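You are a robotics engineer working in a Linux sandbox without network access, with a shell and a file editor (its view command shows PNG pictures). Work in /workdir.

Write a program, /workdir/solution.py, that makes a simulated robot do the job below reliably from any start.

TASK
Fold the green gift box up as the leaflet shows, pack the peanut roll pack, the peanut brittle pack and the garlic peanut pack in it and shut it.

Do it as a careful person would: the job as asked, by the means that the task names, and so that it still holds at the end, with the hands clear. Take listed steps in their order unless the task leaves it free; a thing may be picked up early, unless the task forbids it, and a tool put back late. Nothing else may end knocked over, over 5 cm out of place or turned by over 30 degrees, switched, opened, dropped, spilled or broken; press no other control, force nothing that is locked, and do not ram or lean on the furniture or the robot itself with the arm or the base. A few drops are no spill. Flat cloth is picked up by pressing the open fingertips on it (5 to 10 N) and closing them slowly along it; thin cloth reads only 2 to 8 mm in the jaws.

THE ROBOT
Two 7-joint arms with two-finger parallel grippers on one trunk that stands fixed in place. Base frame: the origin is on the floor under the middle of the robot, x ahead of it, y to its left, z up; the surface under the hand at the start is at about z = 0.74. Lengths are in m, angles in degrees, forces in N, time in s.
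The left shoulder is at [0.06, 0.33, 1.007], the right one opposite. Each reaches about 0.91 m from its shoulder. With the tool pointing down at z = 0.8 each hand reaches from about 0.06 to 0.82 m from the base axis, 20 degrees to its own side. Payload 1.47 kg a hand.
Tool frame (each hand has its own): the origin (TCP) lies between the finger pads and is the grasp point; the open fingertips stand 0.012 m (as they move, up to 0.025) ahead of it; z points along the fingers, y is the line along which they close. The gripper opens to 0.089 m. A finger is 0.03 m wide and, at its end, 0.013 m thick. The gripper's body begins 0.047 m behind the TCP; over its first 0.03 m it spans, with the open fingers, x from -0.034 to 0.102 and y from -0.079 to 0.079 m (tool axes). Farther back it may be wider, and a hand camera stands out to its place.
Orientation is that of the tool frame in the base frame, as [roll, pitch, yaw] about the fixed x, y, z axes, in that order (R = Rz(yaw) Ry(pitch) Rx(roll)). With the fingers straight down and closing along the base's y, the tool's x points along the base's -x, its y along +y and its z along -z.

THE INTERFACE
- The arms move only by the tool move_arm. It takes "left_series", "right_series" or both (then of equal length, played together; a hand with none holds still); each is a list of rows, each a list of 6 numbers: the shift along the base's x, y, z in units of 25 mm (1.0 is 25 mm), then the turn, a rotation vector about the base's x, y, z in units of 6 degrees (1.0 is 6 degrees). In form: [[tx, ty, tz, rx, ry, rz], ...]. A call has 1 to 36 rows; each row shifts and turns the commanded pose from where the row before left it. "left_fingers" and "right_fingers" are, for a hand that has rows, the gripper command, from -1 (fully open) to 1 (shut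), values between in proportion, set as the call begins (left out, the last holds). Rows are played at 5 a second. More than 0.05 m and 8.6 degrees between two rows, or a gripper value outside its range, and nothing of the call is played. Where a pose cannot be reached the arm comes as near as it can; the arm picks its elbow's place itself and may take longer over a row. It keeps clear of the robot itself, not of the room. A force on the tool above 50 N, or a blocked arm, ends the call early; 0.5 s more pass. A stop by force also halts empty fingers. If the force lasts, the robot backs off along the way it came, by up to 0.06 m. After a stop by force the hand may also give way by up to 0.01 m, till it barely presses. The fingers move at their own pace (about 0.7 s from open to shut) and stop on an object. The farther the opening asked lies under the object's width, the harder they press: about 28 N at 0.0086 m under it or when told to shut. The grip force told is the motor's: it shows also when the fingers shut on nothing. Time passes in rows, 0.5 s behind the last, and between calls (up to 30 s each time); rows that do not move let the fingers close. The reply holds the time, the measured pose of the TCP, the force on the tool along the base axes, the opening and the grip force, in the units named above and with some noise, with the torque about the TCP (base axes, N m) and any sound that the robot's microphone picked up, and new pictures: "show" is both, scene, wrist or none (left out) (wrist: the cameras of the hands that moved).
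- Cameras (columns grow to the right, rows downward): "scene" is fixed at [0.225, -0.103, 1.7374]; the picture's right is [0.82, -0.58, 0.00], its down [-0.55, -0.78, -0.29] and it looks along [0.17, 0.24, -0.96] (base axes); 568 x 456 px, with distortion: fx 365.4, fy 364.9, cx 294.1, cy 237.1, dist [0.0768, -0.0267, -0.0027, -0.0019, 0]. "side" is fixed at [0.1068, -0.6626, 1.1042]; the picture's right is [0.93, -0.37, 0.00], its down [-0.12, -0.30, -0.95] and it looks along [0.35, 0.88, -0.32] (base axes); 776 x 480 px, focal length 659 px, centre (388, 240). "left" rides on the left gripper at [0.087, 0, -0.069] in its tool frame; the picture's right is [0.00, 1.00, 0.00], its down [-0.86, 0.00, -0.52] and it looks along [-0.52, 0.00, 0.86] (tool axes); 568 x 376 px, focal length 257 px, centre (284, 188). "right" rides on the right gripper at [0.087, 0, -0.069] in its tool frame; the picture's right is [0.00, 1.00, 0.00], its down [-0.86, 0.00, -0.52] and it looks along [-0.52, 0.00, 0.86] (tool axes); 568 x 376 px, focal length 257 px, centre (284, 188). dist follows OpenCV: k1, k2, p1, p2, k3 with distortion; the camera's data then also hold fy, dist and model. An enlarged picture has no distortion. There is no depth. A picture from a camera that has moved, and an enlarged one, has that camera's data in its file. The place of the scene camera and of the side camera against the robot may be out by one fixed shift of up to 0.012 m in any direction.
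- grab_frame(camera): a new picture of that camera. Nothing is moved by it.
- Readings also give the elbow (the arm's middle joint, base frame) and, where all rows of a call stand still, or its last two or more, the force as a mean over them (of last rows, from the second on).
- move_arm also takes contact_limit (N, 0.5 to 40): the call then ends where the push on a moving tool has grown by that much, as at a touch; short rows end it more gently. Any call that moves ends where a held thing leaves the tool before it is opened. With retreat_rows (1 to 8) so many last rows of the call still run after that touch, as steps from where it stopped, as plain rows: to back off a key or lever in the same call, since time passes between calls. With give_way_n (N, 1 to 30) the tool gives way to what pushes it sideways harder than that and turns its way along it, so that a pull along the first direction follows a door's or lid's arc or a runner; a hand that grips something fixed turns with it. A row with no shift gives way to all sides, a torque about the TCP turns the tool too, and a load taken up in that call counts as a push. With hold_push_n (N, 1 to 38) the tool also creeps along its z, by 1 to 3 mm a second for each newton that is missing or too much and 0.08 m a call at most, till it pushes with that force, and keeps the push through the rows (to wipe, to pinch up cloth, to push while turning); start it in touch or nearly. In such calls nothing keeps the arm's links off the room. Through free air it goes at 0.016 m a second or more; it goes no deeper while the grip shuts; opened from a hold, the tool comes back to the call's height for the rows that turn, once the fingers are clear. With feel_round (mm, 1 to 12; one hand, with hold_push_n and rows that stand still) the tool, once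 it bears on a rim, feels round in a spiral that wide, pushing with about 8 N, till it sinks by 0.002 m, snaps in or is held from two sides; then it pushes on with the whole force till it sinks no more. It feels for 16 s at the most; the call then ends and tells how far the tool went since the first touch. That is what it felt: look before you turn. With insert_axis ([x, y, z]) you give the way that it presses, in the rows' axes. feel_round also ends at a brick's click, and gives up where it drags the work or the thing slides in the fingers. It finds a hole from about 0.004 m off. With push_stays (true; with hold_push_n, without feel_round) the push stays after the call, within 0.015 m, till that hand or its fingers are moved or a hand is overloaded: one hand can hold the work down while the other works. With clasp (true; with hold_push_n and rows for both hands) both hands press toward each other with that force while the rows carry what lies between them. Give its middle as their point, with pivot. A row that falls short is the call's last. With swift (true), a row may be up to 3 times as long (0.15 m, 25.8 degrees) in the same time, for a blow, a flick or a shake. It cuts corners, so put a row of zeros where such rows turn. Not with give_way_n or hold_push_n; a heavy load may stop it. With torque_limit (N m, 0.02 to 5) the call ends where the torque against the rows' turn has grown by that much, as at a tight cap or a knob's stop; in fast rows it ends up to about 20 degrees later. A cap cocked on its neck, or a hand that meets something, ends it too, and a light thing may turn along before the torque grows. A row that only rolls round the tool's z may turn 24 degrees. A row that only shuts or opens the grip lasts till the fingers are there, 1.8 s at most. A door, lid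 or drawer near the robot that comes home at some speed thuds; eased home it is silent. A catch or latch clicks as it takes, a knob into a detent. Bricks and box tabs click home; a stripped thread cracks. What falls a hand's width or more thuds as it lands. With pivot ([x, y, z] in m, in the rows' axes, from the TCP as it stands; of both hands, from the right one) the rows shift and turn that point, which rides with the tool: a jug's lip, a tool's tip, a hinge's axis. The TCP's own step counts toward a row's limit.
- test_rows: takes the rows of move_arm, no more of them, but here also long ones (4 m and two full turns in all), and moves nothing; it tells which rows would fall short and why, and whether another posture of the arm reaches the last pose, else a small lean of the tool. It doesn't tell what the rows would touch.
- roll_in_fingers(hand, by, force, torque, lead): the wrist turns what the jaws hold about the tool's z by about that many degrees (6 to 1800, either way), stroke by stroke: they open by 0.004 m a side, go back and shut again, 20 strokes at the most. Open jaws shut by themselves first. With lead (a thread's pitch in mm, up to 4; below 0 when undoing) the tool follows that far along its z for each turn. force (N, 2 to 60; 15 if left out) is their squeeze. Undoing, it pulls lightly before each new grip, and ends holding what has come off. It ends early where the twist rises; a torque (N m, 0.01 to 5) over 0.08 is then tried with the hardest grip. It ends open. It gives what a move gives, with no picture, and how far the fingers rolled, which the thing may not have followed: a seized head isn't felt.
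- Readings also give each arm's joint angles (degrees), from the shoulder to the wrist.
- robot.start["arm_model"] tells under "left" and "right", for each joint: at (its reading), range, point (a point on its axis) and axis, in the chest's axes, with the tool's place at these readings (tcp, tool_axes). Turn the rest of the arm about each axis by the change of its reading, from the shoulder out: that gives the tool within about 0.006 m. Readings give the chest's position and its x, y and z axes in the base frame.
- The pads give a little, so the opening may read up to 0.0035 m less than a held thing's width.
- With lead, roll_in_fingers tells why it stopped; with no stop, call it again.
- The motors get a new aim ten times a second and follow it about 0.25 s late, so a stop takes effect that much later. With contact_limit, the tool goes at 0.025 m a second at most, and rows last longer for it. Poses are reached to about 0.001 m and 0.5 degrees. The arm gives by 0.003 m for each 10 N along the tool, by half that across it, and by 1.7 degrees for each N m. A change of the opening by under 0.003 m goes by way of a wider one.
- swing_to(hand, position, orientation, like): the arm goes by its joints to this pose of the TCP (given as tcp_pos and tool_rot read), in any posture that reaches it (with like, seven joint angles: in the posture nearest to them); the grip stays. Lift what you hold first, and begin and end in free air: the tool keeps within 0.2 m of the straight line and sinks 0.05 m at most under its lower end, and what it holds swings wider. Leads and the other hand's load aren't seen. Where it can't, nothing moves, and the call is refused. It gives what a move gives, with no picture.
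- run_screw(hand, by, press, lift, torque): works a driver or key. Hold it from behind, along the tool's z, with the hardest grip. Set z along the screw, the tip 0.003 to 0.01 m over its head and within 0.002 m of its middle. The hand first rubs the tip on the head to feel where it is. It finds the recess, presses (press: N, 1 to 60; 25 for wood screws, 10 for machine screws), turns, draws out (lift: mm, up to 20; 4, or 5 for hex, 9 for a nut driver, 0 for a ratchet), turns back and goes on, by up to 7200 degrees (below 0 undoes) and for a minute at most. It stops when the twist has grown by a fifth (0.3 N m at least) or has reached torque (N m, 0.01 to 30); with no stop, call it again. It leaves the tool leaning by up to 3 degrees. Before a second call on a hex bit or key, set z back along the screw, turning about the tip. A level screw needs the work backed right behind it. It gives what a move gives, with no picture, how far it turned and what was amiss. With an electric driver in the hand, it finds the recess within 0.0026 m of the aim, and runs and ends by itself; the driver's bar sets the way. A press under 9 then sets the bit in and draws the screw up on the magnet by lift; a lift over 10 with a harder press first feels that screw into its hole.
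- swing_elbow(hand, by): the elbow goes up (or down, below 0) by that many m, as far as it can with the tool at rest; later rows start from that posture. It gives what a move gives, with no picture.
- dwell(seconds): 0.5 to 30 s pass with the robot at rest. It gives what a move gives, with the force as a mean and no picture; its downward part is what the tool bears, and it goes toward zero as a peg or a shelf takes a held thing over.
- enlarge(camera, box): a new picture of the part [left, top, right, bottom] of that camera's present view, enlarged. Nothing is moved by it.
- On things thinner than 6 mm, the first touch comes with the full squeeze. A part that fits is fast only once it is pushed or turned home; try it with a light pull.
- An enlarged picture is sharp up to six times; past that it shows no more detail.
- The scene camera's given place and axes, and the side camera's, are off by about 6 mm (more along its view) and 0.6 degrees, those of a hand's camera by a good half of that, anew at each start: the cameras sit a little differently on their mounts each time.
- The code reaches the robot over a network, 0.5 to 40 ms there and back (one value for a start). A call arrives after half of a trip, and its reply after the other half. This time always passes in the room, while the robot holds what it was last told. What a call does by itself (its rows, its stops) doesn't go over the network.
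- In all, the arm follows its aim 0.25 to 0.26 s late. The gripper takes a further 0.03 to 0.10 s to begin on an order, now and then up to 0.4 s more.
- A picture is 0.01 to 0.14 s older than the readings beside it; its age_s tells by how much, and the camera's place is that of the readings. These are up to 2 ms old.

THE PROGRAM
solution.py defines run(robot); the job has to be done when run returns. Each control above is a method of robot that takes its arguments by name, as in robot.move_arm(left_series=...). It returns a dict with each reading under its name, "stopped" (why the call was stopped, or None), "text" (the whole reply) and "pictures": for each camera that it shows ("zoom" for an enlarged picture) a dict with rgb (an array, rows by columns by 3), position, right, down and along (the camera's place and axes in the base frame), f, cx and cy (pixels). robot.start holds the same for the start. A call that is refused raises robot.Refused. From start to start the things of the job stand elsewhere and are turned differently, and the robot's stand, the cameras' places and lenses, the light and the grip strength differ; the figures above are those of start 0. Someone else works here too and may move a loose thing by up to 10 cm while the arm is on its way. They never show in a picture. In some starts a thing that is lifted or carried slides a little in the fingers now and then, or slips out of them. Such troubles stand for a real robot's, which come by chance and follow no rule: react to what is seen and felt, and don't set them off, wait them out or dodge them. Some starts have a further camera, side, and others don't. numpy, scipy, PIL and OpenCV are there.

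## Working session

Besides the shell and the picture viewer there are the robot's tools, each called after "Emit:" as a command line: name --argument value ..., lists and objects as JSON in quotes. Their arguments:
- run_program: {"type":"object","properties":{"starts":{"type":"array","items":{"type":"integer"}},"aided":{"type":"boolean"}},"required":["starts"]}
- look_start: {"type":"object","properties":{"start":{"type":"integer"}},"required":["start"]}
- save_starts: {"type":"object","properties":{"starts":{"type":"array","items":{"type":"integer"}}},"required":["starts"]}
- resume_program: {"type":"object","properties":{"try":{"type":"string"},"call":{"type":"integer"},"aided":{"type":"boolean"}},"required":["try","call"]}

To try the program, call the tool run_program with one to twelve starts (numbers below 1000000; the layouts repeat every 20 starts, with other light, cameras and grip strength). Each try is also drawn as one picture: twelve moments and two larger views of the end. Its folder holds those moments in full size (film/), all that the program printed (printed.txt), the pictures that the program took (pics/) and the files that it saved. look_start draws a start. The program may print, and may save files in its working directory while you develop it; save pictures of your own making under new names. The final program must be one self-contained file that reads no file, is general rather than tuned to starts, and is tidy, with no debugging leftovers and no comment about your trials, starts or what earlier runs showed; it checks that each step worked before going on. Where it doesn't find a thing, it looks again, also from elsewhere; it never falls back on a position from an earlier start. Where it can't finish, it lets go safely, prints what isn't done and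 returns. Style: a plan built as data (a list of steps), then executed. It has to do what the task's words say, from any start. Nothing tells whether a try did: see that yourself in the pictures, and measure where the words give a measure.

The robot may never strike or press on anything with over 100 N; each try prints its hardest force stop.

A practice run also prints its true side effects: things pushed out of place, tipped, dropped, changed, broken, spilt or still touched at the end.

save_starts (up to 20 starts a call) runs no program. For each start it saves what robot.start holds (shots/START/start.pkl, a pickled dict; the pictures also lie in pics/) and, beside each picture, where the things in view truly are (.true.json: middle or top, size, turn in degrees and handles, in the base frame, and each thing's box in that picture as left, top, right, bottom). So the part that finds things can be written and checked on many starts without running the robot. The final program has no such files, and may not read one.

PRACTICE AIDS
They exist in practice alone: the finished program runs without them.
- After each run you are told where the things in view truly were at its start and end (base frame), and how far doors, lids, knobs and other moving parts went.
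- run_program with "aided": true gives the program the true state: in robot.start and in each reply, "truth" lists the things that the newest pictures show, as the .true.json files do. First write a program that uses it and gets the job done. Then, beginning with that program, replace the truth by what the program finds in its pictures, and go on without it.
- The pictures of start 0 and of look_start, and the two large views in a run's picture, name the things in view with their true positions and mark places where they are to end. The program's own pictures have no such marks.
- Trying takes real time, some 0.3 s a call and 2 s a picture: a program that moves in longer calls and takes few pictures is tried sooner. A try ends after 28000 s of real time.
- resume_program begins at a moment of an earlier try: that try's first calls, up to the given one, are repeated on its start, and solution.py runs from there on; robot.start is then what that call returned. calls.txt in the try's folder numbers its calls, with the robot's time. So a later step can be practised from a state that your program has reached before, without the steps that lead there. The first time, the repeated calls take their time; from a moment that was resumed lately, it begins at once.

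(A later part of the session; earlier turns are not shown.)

View /workdir/v/m.png

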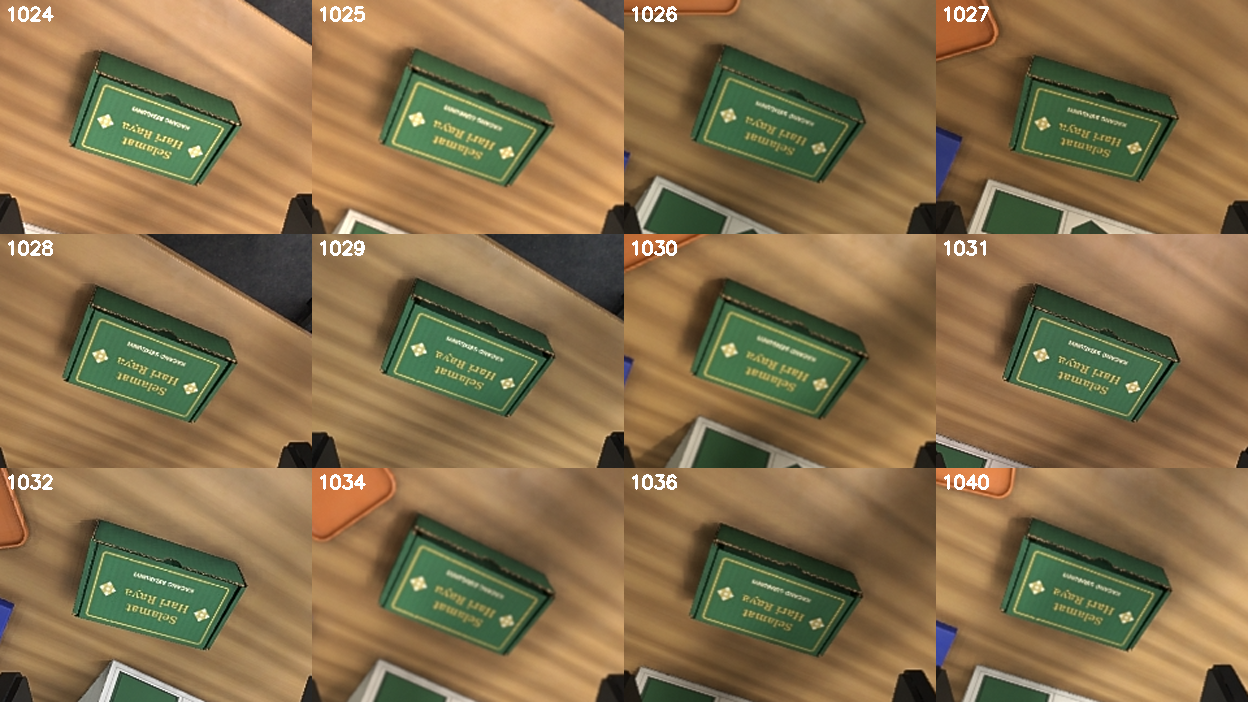

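```bash
cd /workdir && cmp solution.py dev/solution077.py && echo same && wc solution.py && grep -n -i -E "open\(|truth|pickle|imwrite|\.save\(|np\.load|debug|trial|PEEK|SYNC" solution.py | head -20; python3 -m py_compile solution.py && echo compiled; ls dev/n; cat dev/n/plantest.py
```

```text
same
 1785 10436 86647 solution.py
1721:def wide_open(job):
compiled
aid.py
b.sh
bench.py
cast.py
cast2.py
cast3.py
cast4.py
cast5.py
cast6.py
costs.py
ed.py
final.sh
folds.py
head.py
job.py
main0.py
mkdata.py
model.py
place.py
plantest.py
rectify.py
rig.py
shape.py
sight.py
surveys.pk
tfit.py
truth.pk
vt.py
exec(open('/workdir/dev/n/vt.py').read())
import os
ims=[]; 
for s in map(int,sys.argv[1:]):
    fs=sorted(glob.glob(f'/workdir/runs/0[5-9]*_start{s}/k*survey.pk2'))
    if not fs: continue
    d=load(fs[-1],np.ones(3)); st=d['seen']; room=room_in(free_table(d['views'],st)); im=topview(d['views'],room.feet>0); frame=(st[0],st[1],wrap(st[2]+60)-60)
    def px(P): return np.c_[(.65-P[:,1])/.0035,(.9-P[:,0])/.0035]
    box=dict.fromkeys(HINGES,0.); out=f'{s} {np.round(frame,2)}'; T=0
    for name,stage,upd,c in (('W',WALLS_STAGE,{},(0,0,255)),('S',SIDES_STAGE,dict(front=76,back=76),(255,0,255)),('R',ROLL_STAGE['right'],{'right outer':45},0),('L',ROLL_STAGE['left'],{},0),('P',LID_STAGE,{'left top':88},(255,255,255))):
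        box.update(upd)
        for k in range(3):
            t=time.time(); r=best_carry(room,stage,frame,box,3,[],[]); T=max(T,time.time()-t)
            if r is None: break
            e,way=r; W=np.array(way); rim=BLANK_RIM if box['back']<30 else BOX_RIM if box['right outer']>30 else WALLS_RIM
            def least(m,pts,W): return min(ndimage.map_coordinates(m,((placed(W,p)-MAP_ORIGIN)/MAP_CELL).T,order=1).min() for p in pts)
            clear=least(room.card,rim,W[1:]) if len(W)>1 else 1
            land=least(room.feet,[x.inside(-.027).point for x in e],np.array([frame])) if e else 1
            frame=way[-1]; out+=' |%s%s %.0f,%.0f,%.0f'%(name,'' if e is None else CLASPS.index(e),frame[0]*100,frame[1]*100,frame[2])+(' gap%.0f'%(clear*1000))*int(clear<.015)+(' land%.0f'%(land*1000))*int(land<.025)
            if e is not None:
                out+=' st%.0f'%max(strain(x.hand,x.inside(0),W).max() for x in e)
                for x in e: cv2.polylines(im,[np.round(px(placed(W,x.inside(0).point))).astype('i4')],False,(0,255,255),1)
        out+=' c%.0f'%stage_cost(room,stage,np.array([frame]))[0]
        if c:
            S=np.r_[frame,[box[h] if name!='P' else 90 for h in HINGES]]
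            for poly in np.split(px(CORNERS.at(S)),CORNERS.breaks): cv2.polylines(im,[np.round(poly).astype('i4')],True,c,1)
    print(out,'T%.1f'%T); cv2.putText(im,str(s),(5,20),0,.7,(255,255,255),2); ims.append(im)
tile(ims,4)
```

```bash
cd /workdir && sed -n 1,60p solution.py && grep -n "^def \|^class \|^PLAN\|^[A-Z_]* = " solution.py | head -250
```

```text
"""Folds the gift box as its leaflet shows, packs the three snack packs and shuts the lid.

Lengths are in m and angles in degrees. The box frame has its origin on the table under the middle of the
box's floor, x toward the box's right side and y toward its lid.
"""
import re
from collections import Counter, namedtuple
from functools import partial

import cv2
import numpy as np
from scipy import ndimage, optimize
from scipy.spatial.transform import Rotation

TABLE = 0.74
HANDS = ('left', 'right')
SIGN = {'left': -1, 'right': 1}
OTHER = {'left': 'right', 'right': 'left'}


class Halt(Exception):
    """A move or a step did not go as it should."""


def vec(*values):
    return np.array(values, float)


def sin(angle):
    return np.sin(np.radians(angle))


def cos(angle):
    return np.cos(np.radians(angle))


def wrap(angle):
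    return (angle + 180) % 360 - 180


def turn(vector):
    return Rotation.from_rotvec(vector, degrees=True).as_matrix()


def about_z(angle):
    return turn([0, 0, angle])


# ---------------------------------------------------------------- hands

# point: where `tip` (a point in the tool frame) goes; az: the side that the camera is on;
# lean: which way the wrist leans, and how far
TIP = (0, 0, 0.0244)
Pose = namedtuple('Pose', 'point az lean tip', defaults=((0, 0), TIP))
WORLD = (0.0, 0.0, 0.0)
FULL_OPENING = 0.0889
MIDDLE_AZ = {'left': -35.0, 'right': -325.0}
SHOULDER = {hand: vec(0.06, -0.33 * s, 1.007 - TABLE) for hand, s in SIGN.items()}
EASY_POSTURE = [-55, 35, 70, 115, -35, 65]
HIGH = 0.28
15:TABLE = 0.74
16:HANDS = ('left', 'right')
17:SIGN = {'left': -1, 'right': 1}
18:OTHER = {'left': 'right', 'right': 'left'}
21:class Halt(Exception):
25:def vec(*values):
29:def sin(angle):
33:def cos(angle):
37:def wrap(angle):
41:def turn(vector):
45:def about_z(angle):
53:TIP = (0, 0, 0.0244)
55:WORLD = (0.0, 0.0, 0.0)
56:FULL_OPENING = 0.0889
57:MIDDLE_AZ = {'left': -35.0, 'right': -325.0}
58:SHOULDER = {hand: vec(0.06, -0.33 * s, 1.007 - TABLE) for hand, s in SIGN.items()}
59:EASY_POSTURE = [-55, 35, 70, 115, -35, 65]
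60:HIGH = 0.28
61:SHORT = 'a pose is out of reach'
62:IN_THE_WAY = 'a finger does not get down to the bare table'
63:TIP_CORNERS = np.array([(x, y, z) for x in (-0.015, 0.015)
67:def reach_of_tips(opening):
73:def between_tips(opening):
77:def attitude(az, lean):
81:def az_and_lean(axes):
89:def wrist_roll(hand, az, ahead, left):
95:def sided(hand, point, az=-90, lean=(0, 0), tip=TIP):
102:def touching(point, normal, az, lean):
109:def shifted(pose, *shift):
113:def backed(pose, distance):
117:def at_height(pose, height):
121:class Rig:
348:CARD = 0.0015
349:PACK_SIZE = (0.084, 0.04, 0.02)
352:def symmetric(right_half):
356:def side_panels(hand):
371:PANELS = {
378:HINGES = list(PANELS)[1:]
379:OUTLINES = [np.array([(x / 1000, y / 1000, CARD / 2) for x, y in outline]) for _, _, outline in PANELS.values()]
382:def turning(axis, point, angles):
390:def panel_poses(states):
400:class Marks:
413:def along_outline(outline, phase):
421:CORNERS = Marks(OUTLINES)
422:INSIDE = Marks([0.2 * outline.mean(axis=0) + 0.8 * outline for outline in OUTLINES])
428:INNER_CORNER = (0.015, 0.013, 0.02)
429:EAR_IN = 60
430:LOOK_FROM = {'left': 60, 'right': -150}
433:def aside(rig, hand):
438:def press_down(rig, hand, pose, opening, beside=None, beside_opening=0):
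450:def on_floor(hand, x=0.042, lean=20):
454:def hold_flap(rig, beside):
458:def let_up(rig, hand):
463:class Edge(namedtuple('Edge', 'hand crease out length room camera', defaults=(0.012, 180))):
475:FRONT_EDGE = Edge('right', (0.028, -0.0535), -90, 0.0565)
476:FRONT_FOOT = Edge('right', (0.028, -0.0535), -90, 0.0008, 0.028)
477:TUCK_EDGE = Edge('left', (0.028, 0.215), 90, 0.0515)
478:SIDE_FOOT = Edge('left', (-0.0933, 0), 180, 0.0008, 0.095, 0)
479:FLAP_EDGE = {hand: Edge(hand, (s * 0.155, 0), 90 - s * 90, 0.056) for hand, s in SIGN.items()}
480:CLASPS = [(TUCK_EDGE, FRONT_EDGE), tuple(FLAP_EDGE.values())] + [
484:def clasp(rig, edges, force):
517:def carry_flat(rig, edges, way):
528:def front_pinch(box):
534:def carry_by_wall(rig, box, way):
546:def sliding(frame, way, pose):
558:def lift_edge(rig, edge, stop):
572:def push_over(rig, edge, top):
583:def fold_up(rig, edge, stop, angle, top):
596:def raise_front(job):
601:def raise_tuck(job):
607:def swing_back(job):
626:def press_back(job):
645:def ear_pose(hand, end, wall, angle):
657:def fold_ears(job, hand):
674:def lift_flap(job, hand):
681:def on_inner_wall(hand, angle, out=0.0):
686:def raise_side(job, hand):
705:def side_pose(hand, angle, radius, lean):
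710:def standing_up(hand):
716:def on_ears(opening, x, z):
720:def press_tabs(job, hand):
747:def roll_side(job, hand):
794:PACK_LEAN = 8
795:GRIP_ABOVE_FOOT = 0.007
796:SEATS = {'roll': -0.044, 'brittle': 0.018, 'garlic': 0.047}
799:def grip_on(size, foot, az):
804:def check_held(rig, name, size):
809:def slide_clear(rig, top):
823:def pick_pack(job, name):
846:def stow_pack(job, name):
873:def close_up(job):
890:def lid_crease(box):
894:def flap_point(crease, angle, fold, along):
899:def fold_wing(job, hand):
926:def on_tuck(box, lean, tilt, r=0.022):
933:RIGHT_WALL = Pose((0.091, -0.02, 0.034), -90, (0, -20))
934:OFF_RIGHT_WALL = [backed(RIGHT_WALL, 0.05), shifted(backed(RIGHT_WALL, 0.07), 0.1, 0, 0.05)]
937:def fold_tuck(job):
958:def behind_lid(crease, angle, radius, opening, lean=0):
964:def on_flap(crease, angle, fold, opening, lean):
970:def shut_lid(job):
1000:def press_home(job, pose):
1016:def open_lid(job):
1040:def press_lid(job):
1048:GRID = np.stack(np.meshgrid(np.arange(0.28, 0.645, 0.01), np.arange(-0.1, 0.425, 0.01), np.arange(-140, 21, 5.0),
1050:PLACES = GRID.reshape(-1, 3)
1058:def both(*arguments):
1062:def mirrored(right_half, room):
1066:def rim_of(right_half):
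1074:SIDE_OUTLINE = [(0.14, -0.06), (0.211, -0.049), (0.211, 0.049), (0.14, 0.06)]
1075:BLANK_RIM = rim_of([(0.02, -0.11), (0.1, -0.11), (0.14, -0.093), *SIDE_OUTLINE, (0.135, 0.192), (0.075, 0.26),
1077:WALLS_RIM = rim_of([(0.02, -0.06), *SIDE_OUTLINE, (0.135, 0.1), (0.02, 0.11)])
1078:BOX_RIM = rim_of([(0.02, -0.055), (0.094, -0.055), (0.094, 0.055), (0.02, 0.055)])
1079:ROLL_POSE = ((0.091, 0.028, 0.02), -90, (0, -40))
1080:WALLS_STAGE = Stage(
1085:SIDES_STAGE = Stage(
1091:BOX_FEET = mirrored([(0.094, -0.055), (0.094, 0.055), (0, -0.06)], 0.03) + mirrored([(0.14, 0.13), (0.05, 0.13)], 0.02)
1092:ROLL_STAGE = {
1097:LID_STAGE = Stage(
1106:def placed(frames, point):
1111:def excess(amount, scale):
1115:def strain(hand, pose, frames):
1133:def crowding(room, rim, frames):
1143:def room_in(free):
1152:def stage_cost(room, stage, frames):
1157:def cheapest_ways(toll, entry):
1166:def way_back(total, cell):
1176:def best_carry(room, stage, frame, box, gain, failed, shunned):
1217:CAMERA_DOUBT = vec(0.003, 0.003, 0.007, 0.4, 0.4, 0.4)
1218:LID = 3 + HINGES.index('lid')
1219:CARD_COLOUR = vec(70.5, 108, 78.5)
1222:def ramp(value, low, high):
1226:def sample(image, pixels):
1231:def fill(image, polygon):
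1235:class Camera:
1249:class View:
1338:class Leaflet:
1372:def merit(views, states, expected, doubt):
1377:def rough_fit(views, state, expected, doubt):
1393:def fine_fit(views, state, expected, doubt, calibrate=False):
1429:def likely_places(views, state):
1443:def best_fit(views, guesses, expected, doubt):
1455:TRAY_FLOOR = 0.004
1456:ON_EDGE = (PACK_SIZE[0], PACK_SIZE[2], PACK_SIZE[1])
1457:CUBE = np.array([(x, y, z) for x in (-0.5, 0.5) for y in (-0.5, 0.5) for z in (0, 1)])
1461:def pack_colour(view, name):
1471:def shared_area(first, second):
1477:def find_pack(view, name):
1498:def packs_inside(views, frame):
1510:def free_table(views, state, before=None):
1542:SURVEY = [{'left': Pose((0.42, 0.32, 0.32), 195), 'right': Pose((0.42, -0.04, 0.32), 165)},
1544:PACK_LOOKOUTS = [Pose((x, y, HIGH), az) for x, y, az in (
1547:EARS = [3 + i for i, name in enumerate(HINGES) if name.endswith('ear')]
1550:class Job:
1658:def carry(job, stage, gain):
1672:def placing(stage, purpose, gain=3):
1677:def past(**angles):
1682:def wall_steps():
1692:def ear_step(hand):
1698:def side_step(hand):
1705:def roll_step(hand):
1710:def pack_step(name, *needs):
1715:def ready_to_shut(job):
1721:def wide_open(job):
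1726:def lid_steps():
1737:PLAN = [
1750:def carry_out(job, step):
1770:def run(robot):
```

Emit:
run_program --starts '[1041,1042,1043,1053,1055,1057,1058,1059,271828,314165,577213,866037]'

```text
start 1041: the program ran to its end; ended at 1183 s after 547 calls; force stops 0; side effects: none; picture: runs/078_start1041/film.png
truly, at the start (base frame, m): green gift box middle [0.328, 0.211, 0.741], turned -109.0 degrees; peanut roll pack middle [0.349, -0.26, 0.754], turned -21.0 degrees; green gift box inside top [0.332, 0.21, 0.742], turned -109.0 degrees; peanut brittle pack middle [0.381, -0.184, 0.754], turned -24.0 degrees; garlic peanut pack middle [0.414, -0.109, 0.754], turned -27.0 degrees; snack tray middle [0.381, -0.184, 0.746], turned -23.0 degrees; green gift box back wall middle [0.405, 0.185, 0.741], turned to -0.0 degrees (shut 90.0, open 0.0); green gift box left back ear middle [0.441, 0.294, 0.741], turned to 0.0 degrees (shut 90.0, open 0.0); green gift box lid middle [0.482, 0.159, 0.741], turned to -0.0 degrees (shut 90.0, open 0.0); green gift box right lid wing middle [0.449, 0.058, 0.741], turned to 0.0 degrees (shut 90.0, open 0.0); green gift box left lid wing middle [0.518, 0.259, 0.741], turned to 0.0 degrees (shut 90.0, open 0.0); green gift box left outer wall middle [0.367, 0.327, 0.741], turned to -0.0 degrees (shut 90.0, open 0.0); green gift box right back ear middle [0.367, 0.077, 0.741], turned to 0.0 degrees (shut 90.0, open 0.0); green gift box left wall top middle [0.377, 0.356, 0.741], turned to 0.0 degrees (shut 90.0, open 0.0); green gift box tuck flap middle [0.555, 0.133, 0.741], turned to -0.0 degrees (shut 90.0, open 0.0); green gift box front wall middle [0.25, 0.238, 0.741], turned to 0.0 degrees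 (shut 90.0, open 0.0)
truly, at the end (base frame, m): green gift box middle [0.49, 0.122, 0.741], turned -77.0 degrees; peanut roll pack middle [0.487, 0.176, 0.752], turned -168.0 degrees; green gift box inside top [0.494, 0.123, 0.742], turned -77.0 degrees; peanut brittle pack middle [0.494, 0.135, 0.752], turned -168.0 degrees; garlic peanut pack middle [0.51, 0.077, 0.752], turned 13.0 degrees; green gift box left wall top middle [0.47, 0.211, 0.798], turned to 86.7 degrees (shut 90.0, open 0.0); gift box leaflet middle [0.755, 0.3, 0.873], turned -86.0 degrees; green gift box right wall top middle [0.509, 0.033, 0.798], turned to 85.3 degrees (shut 90.0, open 0.0); green gift box left back ear middle [0.501, 0.218, 0.769], turned to 89.4 degrees (shut 90.0, open 0.0); green gift box lid middle [0.494, 0.123, 0.796], turned to 95.2 degrees (shut 90.0, open 0.0); green gift box left lid wing middle [0.475, 0.206, 0.775], turned to 89.0 degrees (shut 90.0, open 0.0); green gift box front wall middle [0.438, 0.111, 0.769], turned to 90.6 degrees (shut 90.0, open 0.0); green gift box tuck flap middle [0.441, 0.111, 0.768], turned to 84.0 degrees (shut 90.0, open 0.0); green gift box left inner wall middle [0.471, 0.208, 0.77], turned to 92.5 degrees (shut 90.0, open 0.0); green gift box left outer wall middle [0.469, 0.213, 0.77], turned to 89.5 degrees (shut 90.0, open 0.0); green gift box back wall middle [0.543, 0.134, 0.77], turned to 87.0 degrees (shut 90.0, open 0.0)
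truly, parts that move: green gift box back wall turns from 90 (shut) to 0 (open) degrees: -0 at the start, -0.2 to 151.1 on the way, 87 at the end; green gift box left back ear turns from 90 (shut) to 0 (open) degrees: 0 at the start, -13.2 to 148.1 on the way, 89.4 at the end; green gift box lid turns from 90 (shut) to 0 (open) degrees: -0 at the start, -55.3 to 95.2 on the way, 95.2 at the end; green gift box right lid wing turns from 90 (shut) to 0 (open) degrees: 0 at the start, 0 to 147 on the way, 88.2 at the end; green gift box left lid wing turns from 90 (shut) to 0 (open) degrees: 0 at the start, 0 to 145.8 on the way, 89 at the end; green gift box left outer wall turns from 90 (shut) to 0 (open) degrees: -0 at the start, -0.1 to 92.8 on the way, 89.5 at the end; green gift box right back ear turns from 90 (shut) to 0 (open) degrees: 0 at the start, -13.2 to 153 on the way, 89.5 at the end; green gift box left wall top turns from 90 (shut) to 0 (open) degrees: 0 at the start, -3.1 to 88.3 on the way, 86.7 at the end
The box is folded, packed and shut.

start 1042: the program ran to its end; ended at 1130 s after 526 calls; force stops 0; side effects: none; picture: runs/078_start1042/film.png
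truly, at the start (base frame, m): green gift box middle [0.407, 0.302, 0.741], turned -94.0 degrees; peanut roll pack middle [0.55, -0.042, 0.754], turned 136.0 degrees; green gift box inside top [0.411, 0.302, 0.742], turned -94.0 degrees; peanut brittle pack middle [0.492, -0.099, 0.754], turned 133.0 degrees; garlic peanut pack middle [0.433, -0.156, 0.754], turned 130.0 degrees; snack tray middle [0.492, -0.099, 0.746], turned 134.0 degrees; green gift box left back ear middle [0.496, 0.41, 0.741], turned to 0.0 degrees (shut 90.0, open 0.0); green gift box left outer wall middle [0.416, 0.423, 0.741], turned to -0.0 degrees (shut 90.0, open 0.0); green gift box left wall top middle [0.418, 0.454, 0.741], turned to 0.0 degrees (shut 90.0, open 0.0); green gift box back wall middle [0.489, 0.296, 0.741], turned to -0.0 degrees (shut 90.0, open 0.0); green gift box left inner wall middle [0.421, 0.484, 0.741], turned to 0.0 degrees (shut 90.0, open 0.0); green gift box left lid wing middle [0.579, 0.395, 0.741], turned to 0.0 degrees (shut 90.0, open 0.0); green gift box left front ear middle [0.335, 0.422, 0.741], turned to -0.0 degrees (shut 90.0, open 0.0); green gift box lid middle [0.569, 0.289, 0.741], turned to -0.0 degrees (shut 90.0, open 0.0); green gift box front wall middle [0.325, 0.308, 0.741], turned to 0.0 degrees (shut 90.0, open 0.0); green gift box right inner wall middle [0.393, 0.119, 0.741], turned to 0.0 degrees (shut 90.0, open 0.0)
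truly, at the end (base frame, m): green gift box middle [0.489, 0.147, 0.741], turned -80.0 degrees; peanut roll pack middle [0.485, 0.201, 0.752], turned -170.0 degrees; green gift box inside top [0.493, 0.148, 0.742], turned -80.0 degrees; peanut brittle pack middle [0.493, 0.161, 0.752], turned -170.0 degrees; garlic peanut pack middle [0.503, 0.1, 0.752], turned -172.0 degrees; green gift box left wall top middle [0.473, 0.237, 0.798], turned to 86.7 degrees (shut 90.0, open 0.0); green gift box right wall top middle [0.505, 0.057, 0.798], turned to 84.9 degrees (shut 90.0, open 0.0); green gift box left back ear middle [0.503, 0.242, 0.769], turned to 89.5 degrees (shut 90.0, open 0.0); green gift box lid middle [0.492, 0.147, 0.796], turned to 94.2 degrees (shut 90.0, open 0.0); green gift box left lid wing middle [0.476, 0.23, 0.775], turned to 92.0 degrees (shut 90.0, open 0.0); green gift box front wall middle [0.435, 0.137, 0.769], turned to 87.0 degrees (shut 90.0, open 0.0); green gift box left inner wall middle [0.473, 0.234, 0.77], turned to 92.6 degrees (shut 90.0, open 0.0); green gift box tuck flap middle [0.439, 0.138, 0.768], turned to 85.0 degrees (shut 90.0, open 0.0); green gift box left outer wall middle [0.472, 0.239, 0.77], turned to 89.5 degrees (shut 90.0, open 0.0); green gift box right front ear middle [0.474, 0.052, 0.769], turned to 89.5 degrees (shut 90.0, open 0.0); green gift box back wall middle [0.543, 0.157, 0.77], turned to 88.0 degrees (shut 90.0, open 0.0)
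truly, parts that move: green gift box left back ear turns from 90 (shut) to 0 (open) degrees: 0 at the start, -12 to 157.1 on the way, 89.5 at the end; green gift box left outer wall turns from 90 (shut) to 0 (open) degrees: -0 at the start, -0.1 to 93 on the way, 89.5 at the end; green gift box left wall top turns from 90 (shut) to 0 (open) degrees: 0 at the start, -3.1 to 88.3 on the way, 86.7 at the end; green gift box back wall turns from 90 (shut) to 0 (open) degrees: -0 at the start, -0.1 to 150.2 on the way, 88 at the end; green gift box left inner wall turns from 90 (shut) to 0 (open) degrees: 0 at the start, 0 to 139.9 on the way, 92.6 at the end; green gift box left lid wing turns from 90 (shut) to 0 (open) degrees: 0 at the start, -0.6 to 154.4 on the way, 92 at the end; green gift box left front ear turns from 90 (shut) to 0 (open) degrees: -0 at the start, -10 to 150.6 on the way, 89.4 at the end; green gift box lid turns from 90 (shut) to 0 (open) degrees: -0 at the start, -55.9 to 94.2 on the way, 94.2 at the end
The box is folded, packed and shut.

start 1043: the program ran to its end; ended at 1085 s after 489 calls; force stops 0; side effects: none; picture: runs/078_start1043/film.png
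truly, at the start (base frame, m): green gift box middle [0.397, 0.196, 0.741], turned -76.0 degrees; peanut roll pack middle [0.473, -0.286, 0.754], turned 52.0 degrees; green gift box inside top [0.401, 0.197, 0.742], turned -76.0 degrees; peanut brittle pack middle [0.411, -0.233, 0.754], turned 49.0 degrees; garlic peanut pack middle [0.348, -0.179, 0.754], turned 46.0 degrees; large pastry sheet middle [0.694, -0.27, 0.756]; blue pastry board middle [0.73, -0.27, 0.748], turned -90.0 degrees; snack tray middle [0.411, -0.233, 0.746], turned 50.0 degrees; green gift box back wall middle [0.477, 0.216, 0.741], turned to -0.0 degrees (shut 90.0, open 0.0); green gift box right outer wall middle [0.428, 0.078, 0.741], turned to -0.0 degrees (shut 90.0, open 0.0); green gift box right back ear middle [0.504, 0.105, 0.741], turned to 0.0 degrees (shut 90.0, open 0.0); green gift box right wall top middle [0.435, 0.048, 0.741], turned to 0.0 degrees (shut 90.0, open 0.0); green gift box front wall middle [0.318, 0.175, 0.741], turned to 0.0 degrees (shut 90.0, open 0.0); green gift box right front ear middle [0.348, 0.065, 0.741], turned to -0.0 degrees (shut 90.0, open 0.0); green gift box right inner wall middle [0.443, 0.018, 0.741], turned to 0.0 degrees (shut 90.0, open 0.0); green gift box lid middle [0.555, 0.236, 0.741], turned to -0.0 degrees (shut 90.0, open 0.0)
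truly, at the end (base frame, m): green gift box middle [0.483, 0.032, 0.741], turned -85.0 degrees; peanut roll pack middle [0.48, 0.085, 0.752], turned -176.0 degrees; green gift box inside top [0.487, 0.032, 0.742], turned -85.0 degrees; peanut brittle pack middle [0.484, 0.045, 0.752], turned -176.0 degrees; garlic peanut pack middle [0.49, -0.014, 0.752], turned -177.0 degrees; green gift box left wall top middle [0.475, 0.123, 0.798], turned to 86.5 degrees (shut 90.0, open 0.0); green gift box right wall top middle [0.492, -0.059, 0.798], turned to 84.6 degrees (shut 90.0, open 0.0); green gift box left back ear middle [0.507, 0.126, 0.769], turned to 89.4 degrees (shut 90.0, open 0.0); green gift box left lid wing middle [0.48, 0.116, 0.775], turned to 92.1 degrees (shut 90.0, open 0.0); green gift box lid middle [0.488, 0.033, 0.796], turned to 96.0 degrees (shut 90.0, open 0.0); green gift box left inner wall middle [0.475, 0.12, 0.77], turned to 92.7 degrees (shut 90.0, open 0.0); green gift box left outer wall middle [0.475, 0.125, 0.77], turned to 89.5 degrees (shut 90.0, open 0.0); gift box leaflet middle [0.764, 0.102, 0.873], turned -93.0 degrees; green gift box front wall middle [0.429, 0.027, 0.769], turned to 87.1 degrees (shut 90.0, open 0.0); green gift box right front ear middle [0.46, -0.062, 0.769], turned to 89.5 degrees (shut 90.0, open 0.0); green gift box tuck flap middle [0.434, 0.028, 0.768], turned to 83.1 degrees (shut 90.0, open 0.0)
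truly, parts that move: green gift box back wall turns from 90 (shut) to 0 (open) degrees: -0 at the start, -0.1 to 151.4 on the way, 86.3 at the end; green gift box right outer wall turns from 90 (shut) to 0 (open) degrees: -0 at the start, -1.3 to 90.5 on the way, 89.6 at the end; green gift box right back ear turns from 90 (shut) to 0 (open) degrees: 0 at the start, -13.8 to 153.1 on the way, 89.4 at the end; green gift box right wall top turns from 90 (shut) to 0 (open) degrees: 0 at the start, -3 to 87.6 on the way, 84.6 at the end; green gift box front wall turns from 90 (shut) to 0 (open) degrees: 0 at the start, 0 to 150.1 on the way, 87.1 at the end; green gift box right front ear turns from 90 (shut) to 0 (open) degrees: -0 at the start, -11 to 168.9 on the way, 89.5 at the end; green gift box right inner wall turns from 90 (shut) to 0 (open) degrees: 0 at the start, 0 to 137.6 on the way, 95.5 at the end; green gift box lid turns from 90 (shut) to 0 (open) degrees: -0 at the start, -54.5 to 96 on the way, 96 at the end
The box is folded, packed and shut.

start 1053: the program ran to its end; ended at 1124 s after 512 calls; force stops 0; side effects: none; picture: runs/078_start1053/film.png
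truly, at the start (base frame, m): green gift box middle [0.382, -0.005, 0.741], turned -121.0 degrees; peanut roll pack middle [0.512, -0.275, 0.755], turned 113.0 degrees; green gift box inside top [0.385, -0.007, 0.742], turned -121.0 degrees; peanut brittle pack middle [0.435, -0.304, 0.755], turned 110.0 degrees; garlic peanut pack middle [0.358, -0.333, 0.755], turned 107.0 degrees; green gift box back wall middle [0.452, -0.048, 0.741], turned to 0.0 degrees (shut 90.0, open 0.0); green gift box lid middle [0.521, -0.09, 0.741], turned to -0.1 degrees (shut 90.0, open 0.0); green gift box left back ear middle [0.51, 0.051, 0.741], turned to -0.0 degrees (shut 90.0, open 0.0); green gift box left lid wing middle [0.577, 0.0, 0.741], turned to -0.0 degrees (shut 90.0, open 0.0); green gift box left outer wall middle [0.445, 0.099, 0.741], turned to 0.0 degrees (shut 90.0, open 0.0); green gift box right back ear middle [0.391, -0.144, 0.741], turned to -0.0 degrees (shut 90.0, open 0.0); green gift box left wall top middle [0.461, 0.126, 0.741], turned to 0.0 degrees (shut 90.0, open 0.0); green gift box right lid wing middle [0.467, -0.181, 0.741], turned to -0.1 degrees (shut 90.0, open 0.0); green gift box front wall middle [0.312, 0.038, 0.741], turned to 0.0 degrees (shut 90.0, open 0.0); green gift box tuck flap middle [0.587, -0.13, 0.741], turned to 0.0 degrees (shut 90.0, open 0.0); green gift box right outer wall middle [0.318, -0.109, 0.741], turned to -0.0 degrees (shut 90.0, open 0.0)
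truly, at the end (base frame, m): green gift box middle [0.46, 0.036, 0.741], turned -81.0 degrees; peanut roll pack middle [0.46, 0.092, 0.752], turned -172.0 degrees; green gift box inside top [0.464, 0.036, 0.742], turned -81.0 degrees; peanut brittle pack middle [0.464, 0.051, 0.752], turned 7.0 degrees; garlic peanut pack middle [0.472, -0.008, 0.752], turned 7.0 degrees; green gift box left wall top middle [0.446, 0.126, 0.798], turned to 86.3 degrees (shut 90.0, open 0.0); green gift box right wall top middle [0.474, -0.054, 0.798], turned to 84.3 degrees (shut 90.0, open 0.0); green gift box left back ear middle [0.478, 0.131, 0.77], turned to 89.4 degrees (shut 90.0, open 0.0); green gift box lid middle [0.466, 0.037, 0.797], turned to 96.1 degrees (shut 90.0, open 0.0); green gift box left lid wing middle [0.452, 0.12, 0.776], turned to 91.3 degrees (shut 90.0, open 0.0); green gift box front wall middle [0.405, 0.027, 0.769], turned to 86.8 degrees (shut 90.0, open 0.0); green gift box tuck flap middle [0.411, 0.028, 0.77], turned to 82.8 degrees (shut 90.0, open 0.0); green gift box left inner wall middle [0.446, 0.123, 0.77], turned to 92.9 degrees (shut 90.0, open 0.0); green gift box left outer wall middle [0.445, 0.128, 0.77], turned to 89.5 degrees (shut 90.0, open 0.0); green gift box right front ear middle [0.442, -0.059, 0.769], turned to 89.4 degrees (shut 90.0, open 0.0); green gift box right lid wing middle [0.478, -0.048, 0.775], turned to 89.8 degrees (shut 90.0, open 0.0)
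truly, parts that move: green gift box back wall turns from 90 (shut) to 0 (open) degrees: 0 at the start, -0.2 to 150.1 on the way, 85 at the end; green gift box lid turns from 90 (shut) to 0 (open) degrees: -0.1 at the start, -54.8 to 97.3 on the way, 96.1 at the end; green gift box left back ear turns from 90 (shut) to 0 (open) degrees: -0 at the start, -12.4 to 149.1 on the way, 89.4 at the end; green gift box left lid wing turns from 90 (shut) to 0 (open) degrees: -0 at the start, -0.2 to 153.2 on the way, 91.3 at the end; green gift box left outer wall turns from 90 (shut) to 0 (open) degrees: 0 at the start, -0.1 to 92.8 on the way, 89.5 at the end; green gift box right back ear turns from 90 (shut) to 0 (open) degrees: -0 at the start, -12.4 to 148.1 on the way, 89.4 at the end; green gift box left wall top turns from 90 (shut) to 0 (open) degrees: 0 at the start, -3 to 87.9 on the way, 86.3 at the end; green gift box right lid wing turns from 90 (shut) to 0 (open) degrees: -0.1 at the start, -0.1 to 151.3 on the way, 89.8 at the end
The box is folded, packed and shut.

start 1055: the program ran to its end; ended at 1052 s after 476 calls; force stops 0; side effects: none; picture: runs/078_start1055/film.png
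truly, at the start (base frame, m): green gift box middle [0.422, 0.135, 0.741], turned -35.0 degrees; peanut roll pack middle [0.562, -0.283, 0.754], turned 122.0 degrees; green gift box inside top [0.424, 0.138, 0.742], turned -35.0 degrees; peanut brittle pack middle [0.492, -0.325, 0.754], turned 119.0 degrees; garlic peanut pack middle [0.421, -0.366, 0.754], turned 116.0 degrees; snack tray middle [0.492, -0.325, 0.746], turned 120.0 degrees; green gift box front wall middle [0.375, 0.068, 0.741], turned to 0.0 degrees (shut 90.0, open 0.0); large pastry sheet middle [0.744, -0.37, 0.756]; green gift box right front ear middle [0.469, 0.003, 0.741], turned to -0.0 degrees (shut 90.0, open 0.0); green gift box left front ear middle [0.282, 0.135, 0.741], turned to -0.0 degrees (shut 90.0, open 0.0); green gift box right outer wall middle [0.522, 0.065, 0.741], turned to -0.0 degrees (shut 90.0, open 0.0); blue pastry board middle [0.78, -0.37, 0.748], turned -90.0 degrees; green gift box right wall top middle [0.547, 0.047, 0.741], turned to 0.0 degrees (shut 90.0, open 0.0); green gift box left outer wall middle [0.322, 0.205, 0.741], turned to -0.0 degrees (shut 90.0, open 0.0); green gift box back wall middle [0.469, 0.202, 0.741], turned to -0.0 degrees (shut 90.0, open 0.0); green gift box right inner wall middle [0.572, 0.03, 0.741], turned to 0.0 degrees (shut 90.0, open 0.0)
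truly, at the end (base frame, m): green gift box middle [0.463, 0.044, 0.741], turned -80.0 degrees; peanut roll pack middle [0.463, 0.099, 0.752], turned -172.0 degrees; green gift box inside top [0.467, 0.045, 0.742], turned -80.0 degrees; peanut brittle pack middle [0.468, 0.059, 0.752], turned -171.0 degrees; garlic peanut pack middle [0.479, -0.005, 0.752], turned 9.0 degrees; green gift box left wall top middle [0.447, 0.134, 0.798], turned to 87.6 degrees (shut 90.0, open 0.0); green gift box right wall top middle [0.478, -0.046, 0.798], turned to 85.1 degrees (shut 90.0, open 0.0); green gift box left back ear middle [0.479, 0.139, 0.769], turned to 89.4 degrees (shut 90.0, open 0.0); green gift box lid middle [0.467, 0.045, 0.796], turned to 95.7 degrees (shut 90.0, open 0.0); green gift box left lid wing middle [0.453, 0.126, 0.775], turned to 95.3 degrees (shut 90.0, open 0.0); green gift box front wall middle [0.409, 0.035, 0.769], turned to 87.3 degrees (shut 90.0, open 0.0); green gift box left inner wall middle [0.448, 0.131, 0.77], turned to 91.7 degrees (shut 90.0, open 0.0); green gift box left outer wall middle [0.447, 0.136, 0.77], turned to 89.5 degrees (shut 90.0, open 0.0); green gift box tuck flap middle [0.414, 0.036, 0.768], turned to 83.4 degrees (shut 90.0, open 0.0); green gift box right front ear middle [0.447, -0.051, 0.769], turned to 89.4 degrees (shut 90.0, open 0.0); green gift box back wall middle [0.517, 0.053, 0.77], turned to 86.6 degrees (shut 90.0, open 0.0)
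truly, parts that move: green gift box front wall turns from 90 (shut) to 0 (open) degrees: 0 at the start, 0 to 149.6 on the way, 87.3 at the end; green gift box right front ear turns from 90 (shut) to 0 (open) degrees: -0 at the start, -10.6 to 148.2 on the way, 89.4 at the end; green gift box left front ear turns from 90 (shut) to 0 (open) degrees: -0 at the start, -10.6 to 142 on the way, 89.4 at the end; green gift box right outer wall turns from 90 (shut) to 0 (open) degrees: -0 at the start, -0.9 to 90.5 on the way, 89.6 at the end; green gift box right wall top turns from 90 (shut) to 0 (open) degrees: 0 at the start, -3 to 88.3 on the way, 85.1 at the end; green gift box left outer wall turns from 90 (shut) to 0 (open) degrees: -0 at the start, -0.1 to 92.9 on the way, 89.5 at the end; green gift box back wall turns from 90 (shut) to 0 (open) degrees: -0 at the start, -0.2 to 150.7 on the way, 86.6 at the end; green gift box right inner wall turns from 90 (shut) to 0 (open) degrees: 0 at the start, 0 to 139.1 on the way, 94.9 at the end
The box is folded, packed and shut.

start 1057: the program ran to its end; ended at 1144 s after 524 calls; force stops 0; side effects: none; picture: runs/078_start1057/film.png
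truly, at the start (base frame, m): green gift box middle [0.363, 0.29, 0.741], turned -78.0 degrees; peanut roll pack middle [0.456, -0.16, 0.754], turned -3.0 degrees; green gift box inside top [0.367, 0.291, 0.742], turned -78.0 degrees; peanut brittle pack middle [0.463, -0.079, 0.754], turned -6.0 degrees; garlic peanut pack middle [0.471, 0.003, 0.754], turned -9.0 degrees; snack tray middle [0.463, -0.079, 0.746], turned -5.0 degrees; green gift box right outer wall middle [0.388, 0.171, 0.741], turned to -0.0 degrees (shut 90.0, open 0.0); green gift box back wall middle [0.443, 0.307, 0.741], turned to -0.0 degrees (shut 90.0, open 0.0); green gift box right back ear middle [0.465, 0.195, 0.741], turned to 0.0 degrees (shut 90.0, open 0.0); green gift box right wall top middle [0.394, 0.141, 0.741], turned to 0.0 degrees (shut 90.0, open 0.0); green gift box front wall middle [0.283, 0.274, 0.741], turned to 0.0 degrees (shut 90.0, open 0.0); green gift box right front ear middle [0.307, 0.162, 0.741], turned to -0.0 degrees (shut 90.0, open 0.0); green gift box right inner wall middle [0.4, 0.111, 0.741], turned to 0.0 degrees (shut 90.0, open 0.0); green gift box lid middle [0.522, 0.323, 0.741], turned to -0.0 degrees (shut 90.0, open 0.0); green gift box right lid wing middle [0.545, 0.219, 0.741], turned to 0.0 degrees (shut 90.0, open 0.0); green gift box left outer wall middle [0.338, 0.41, 0.741], turned to -0.0 degrees (shut 90.0, open 0.0)
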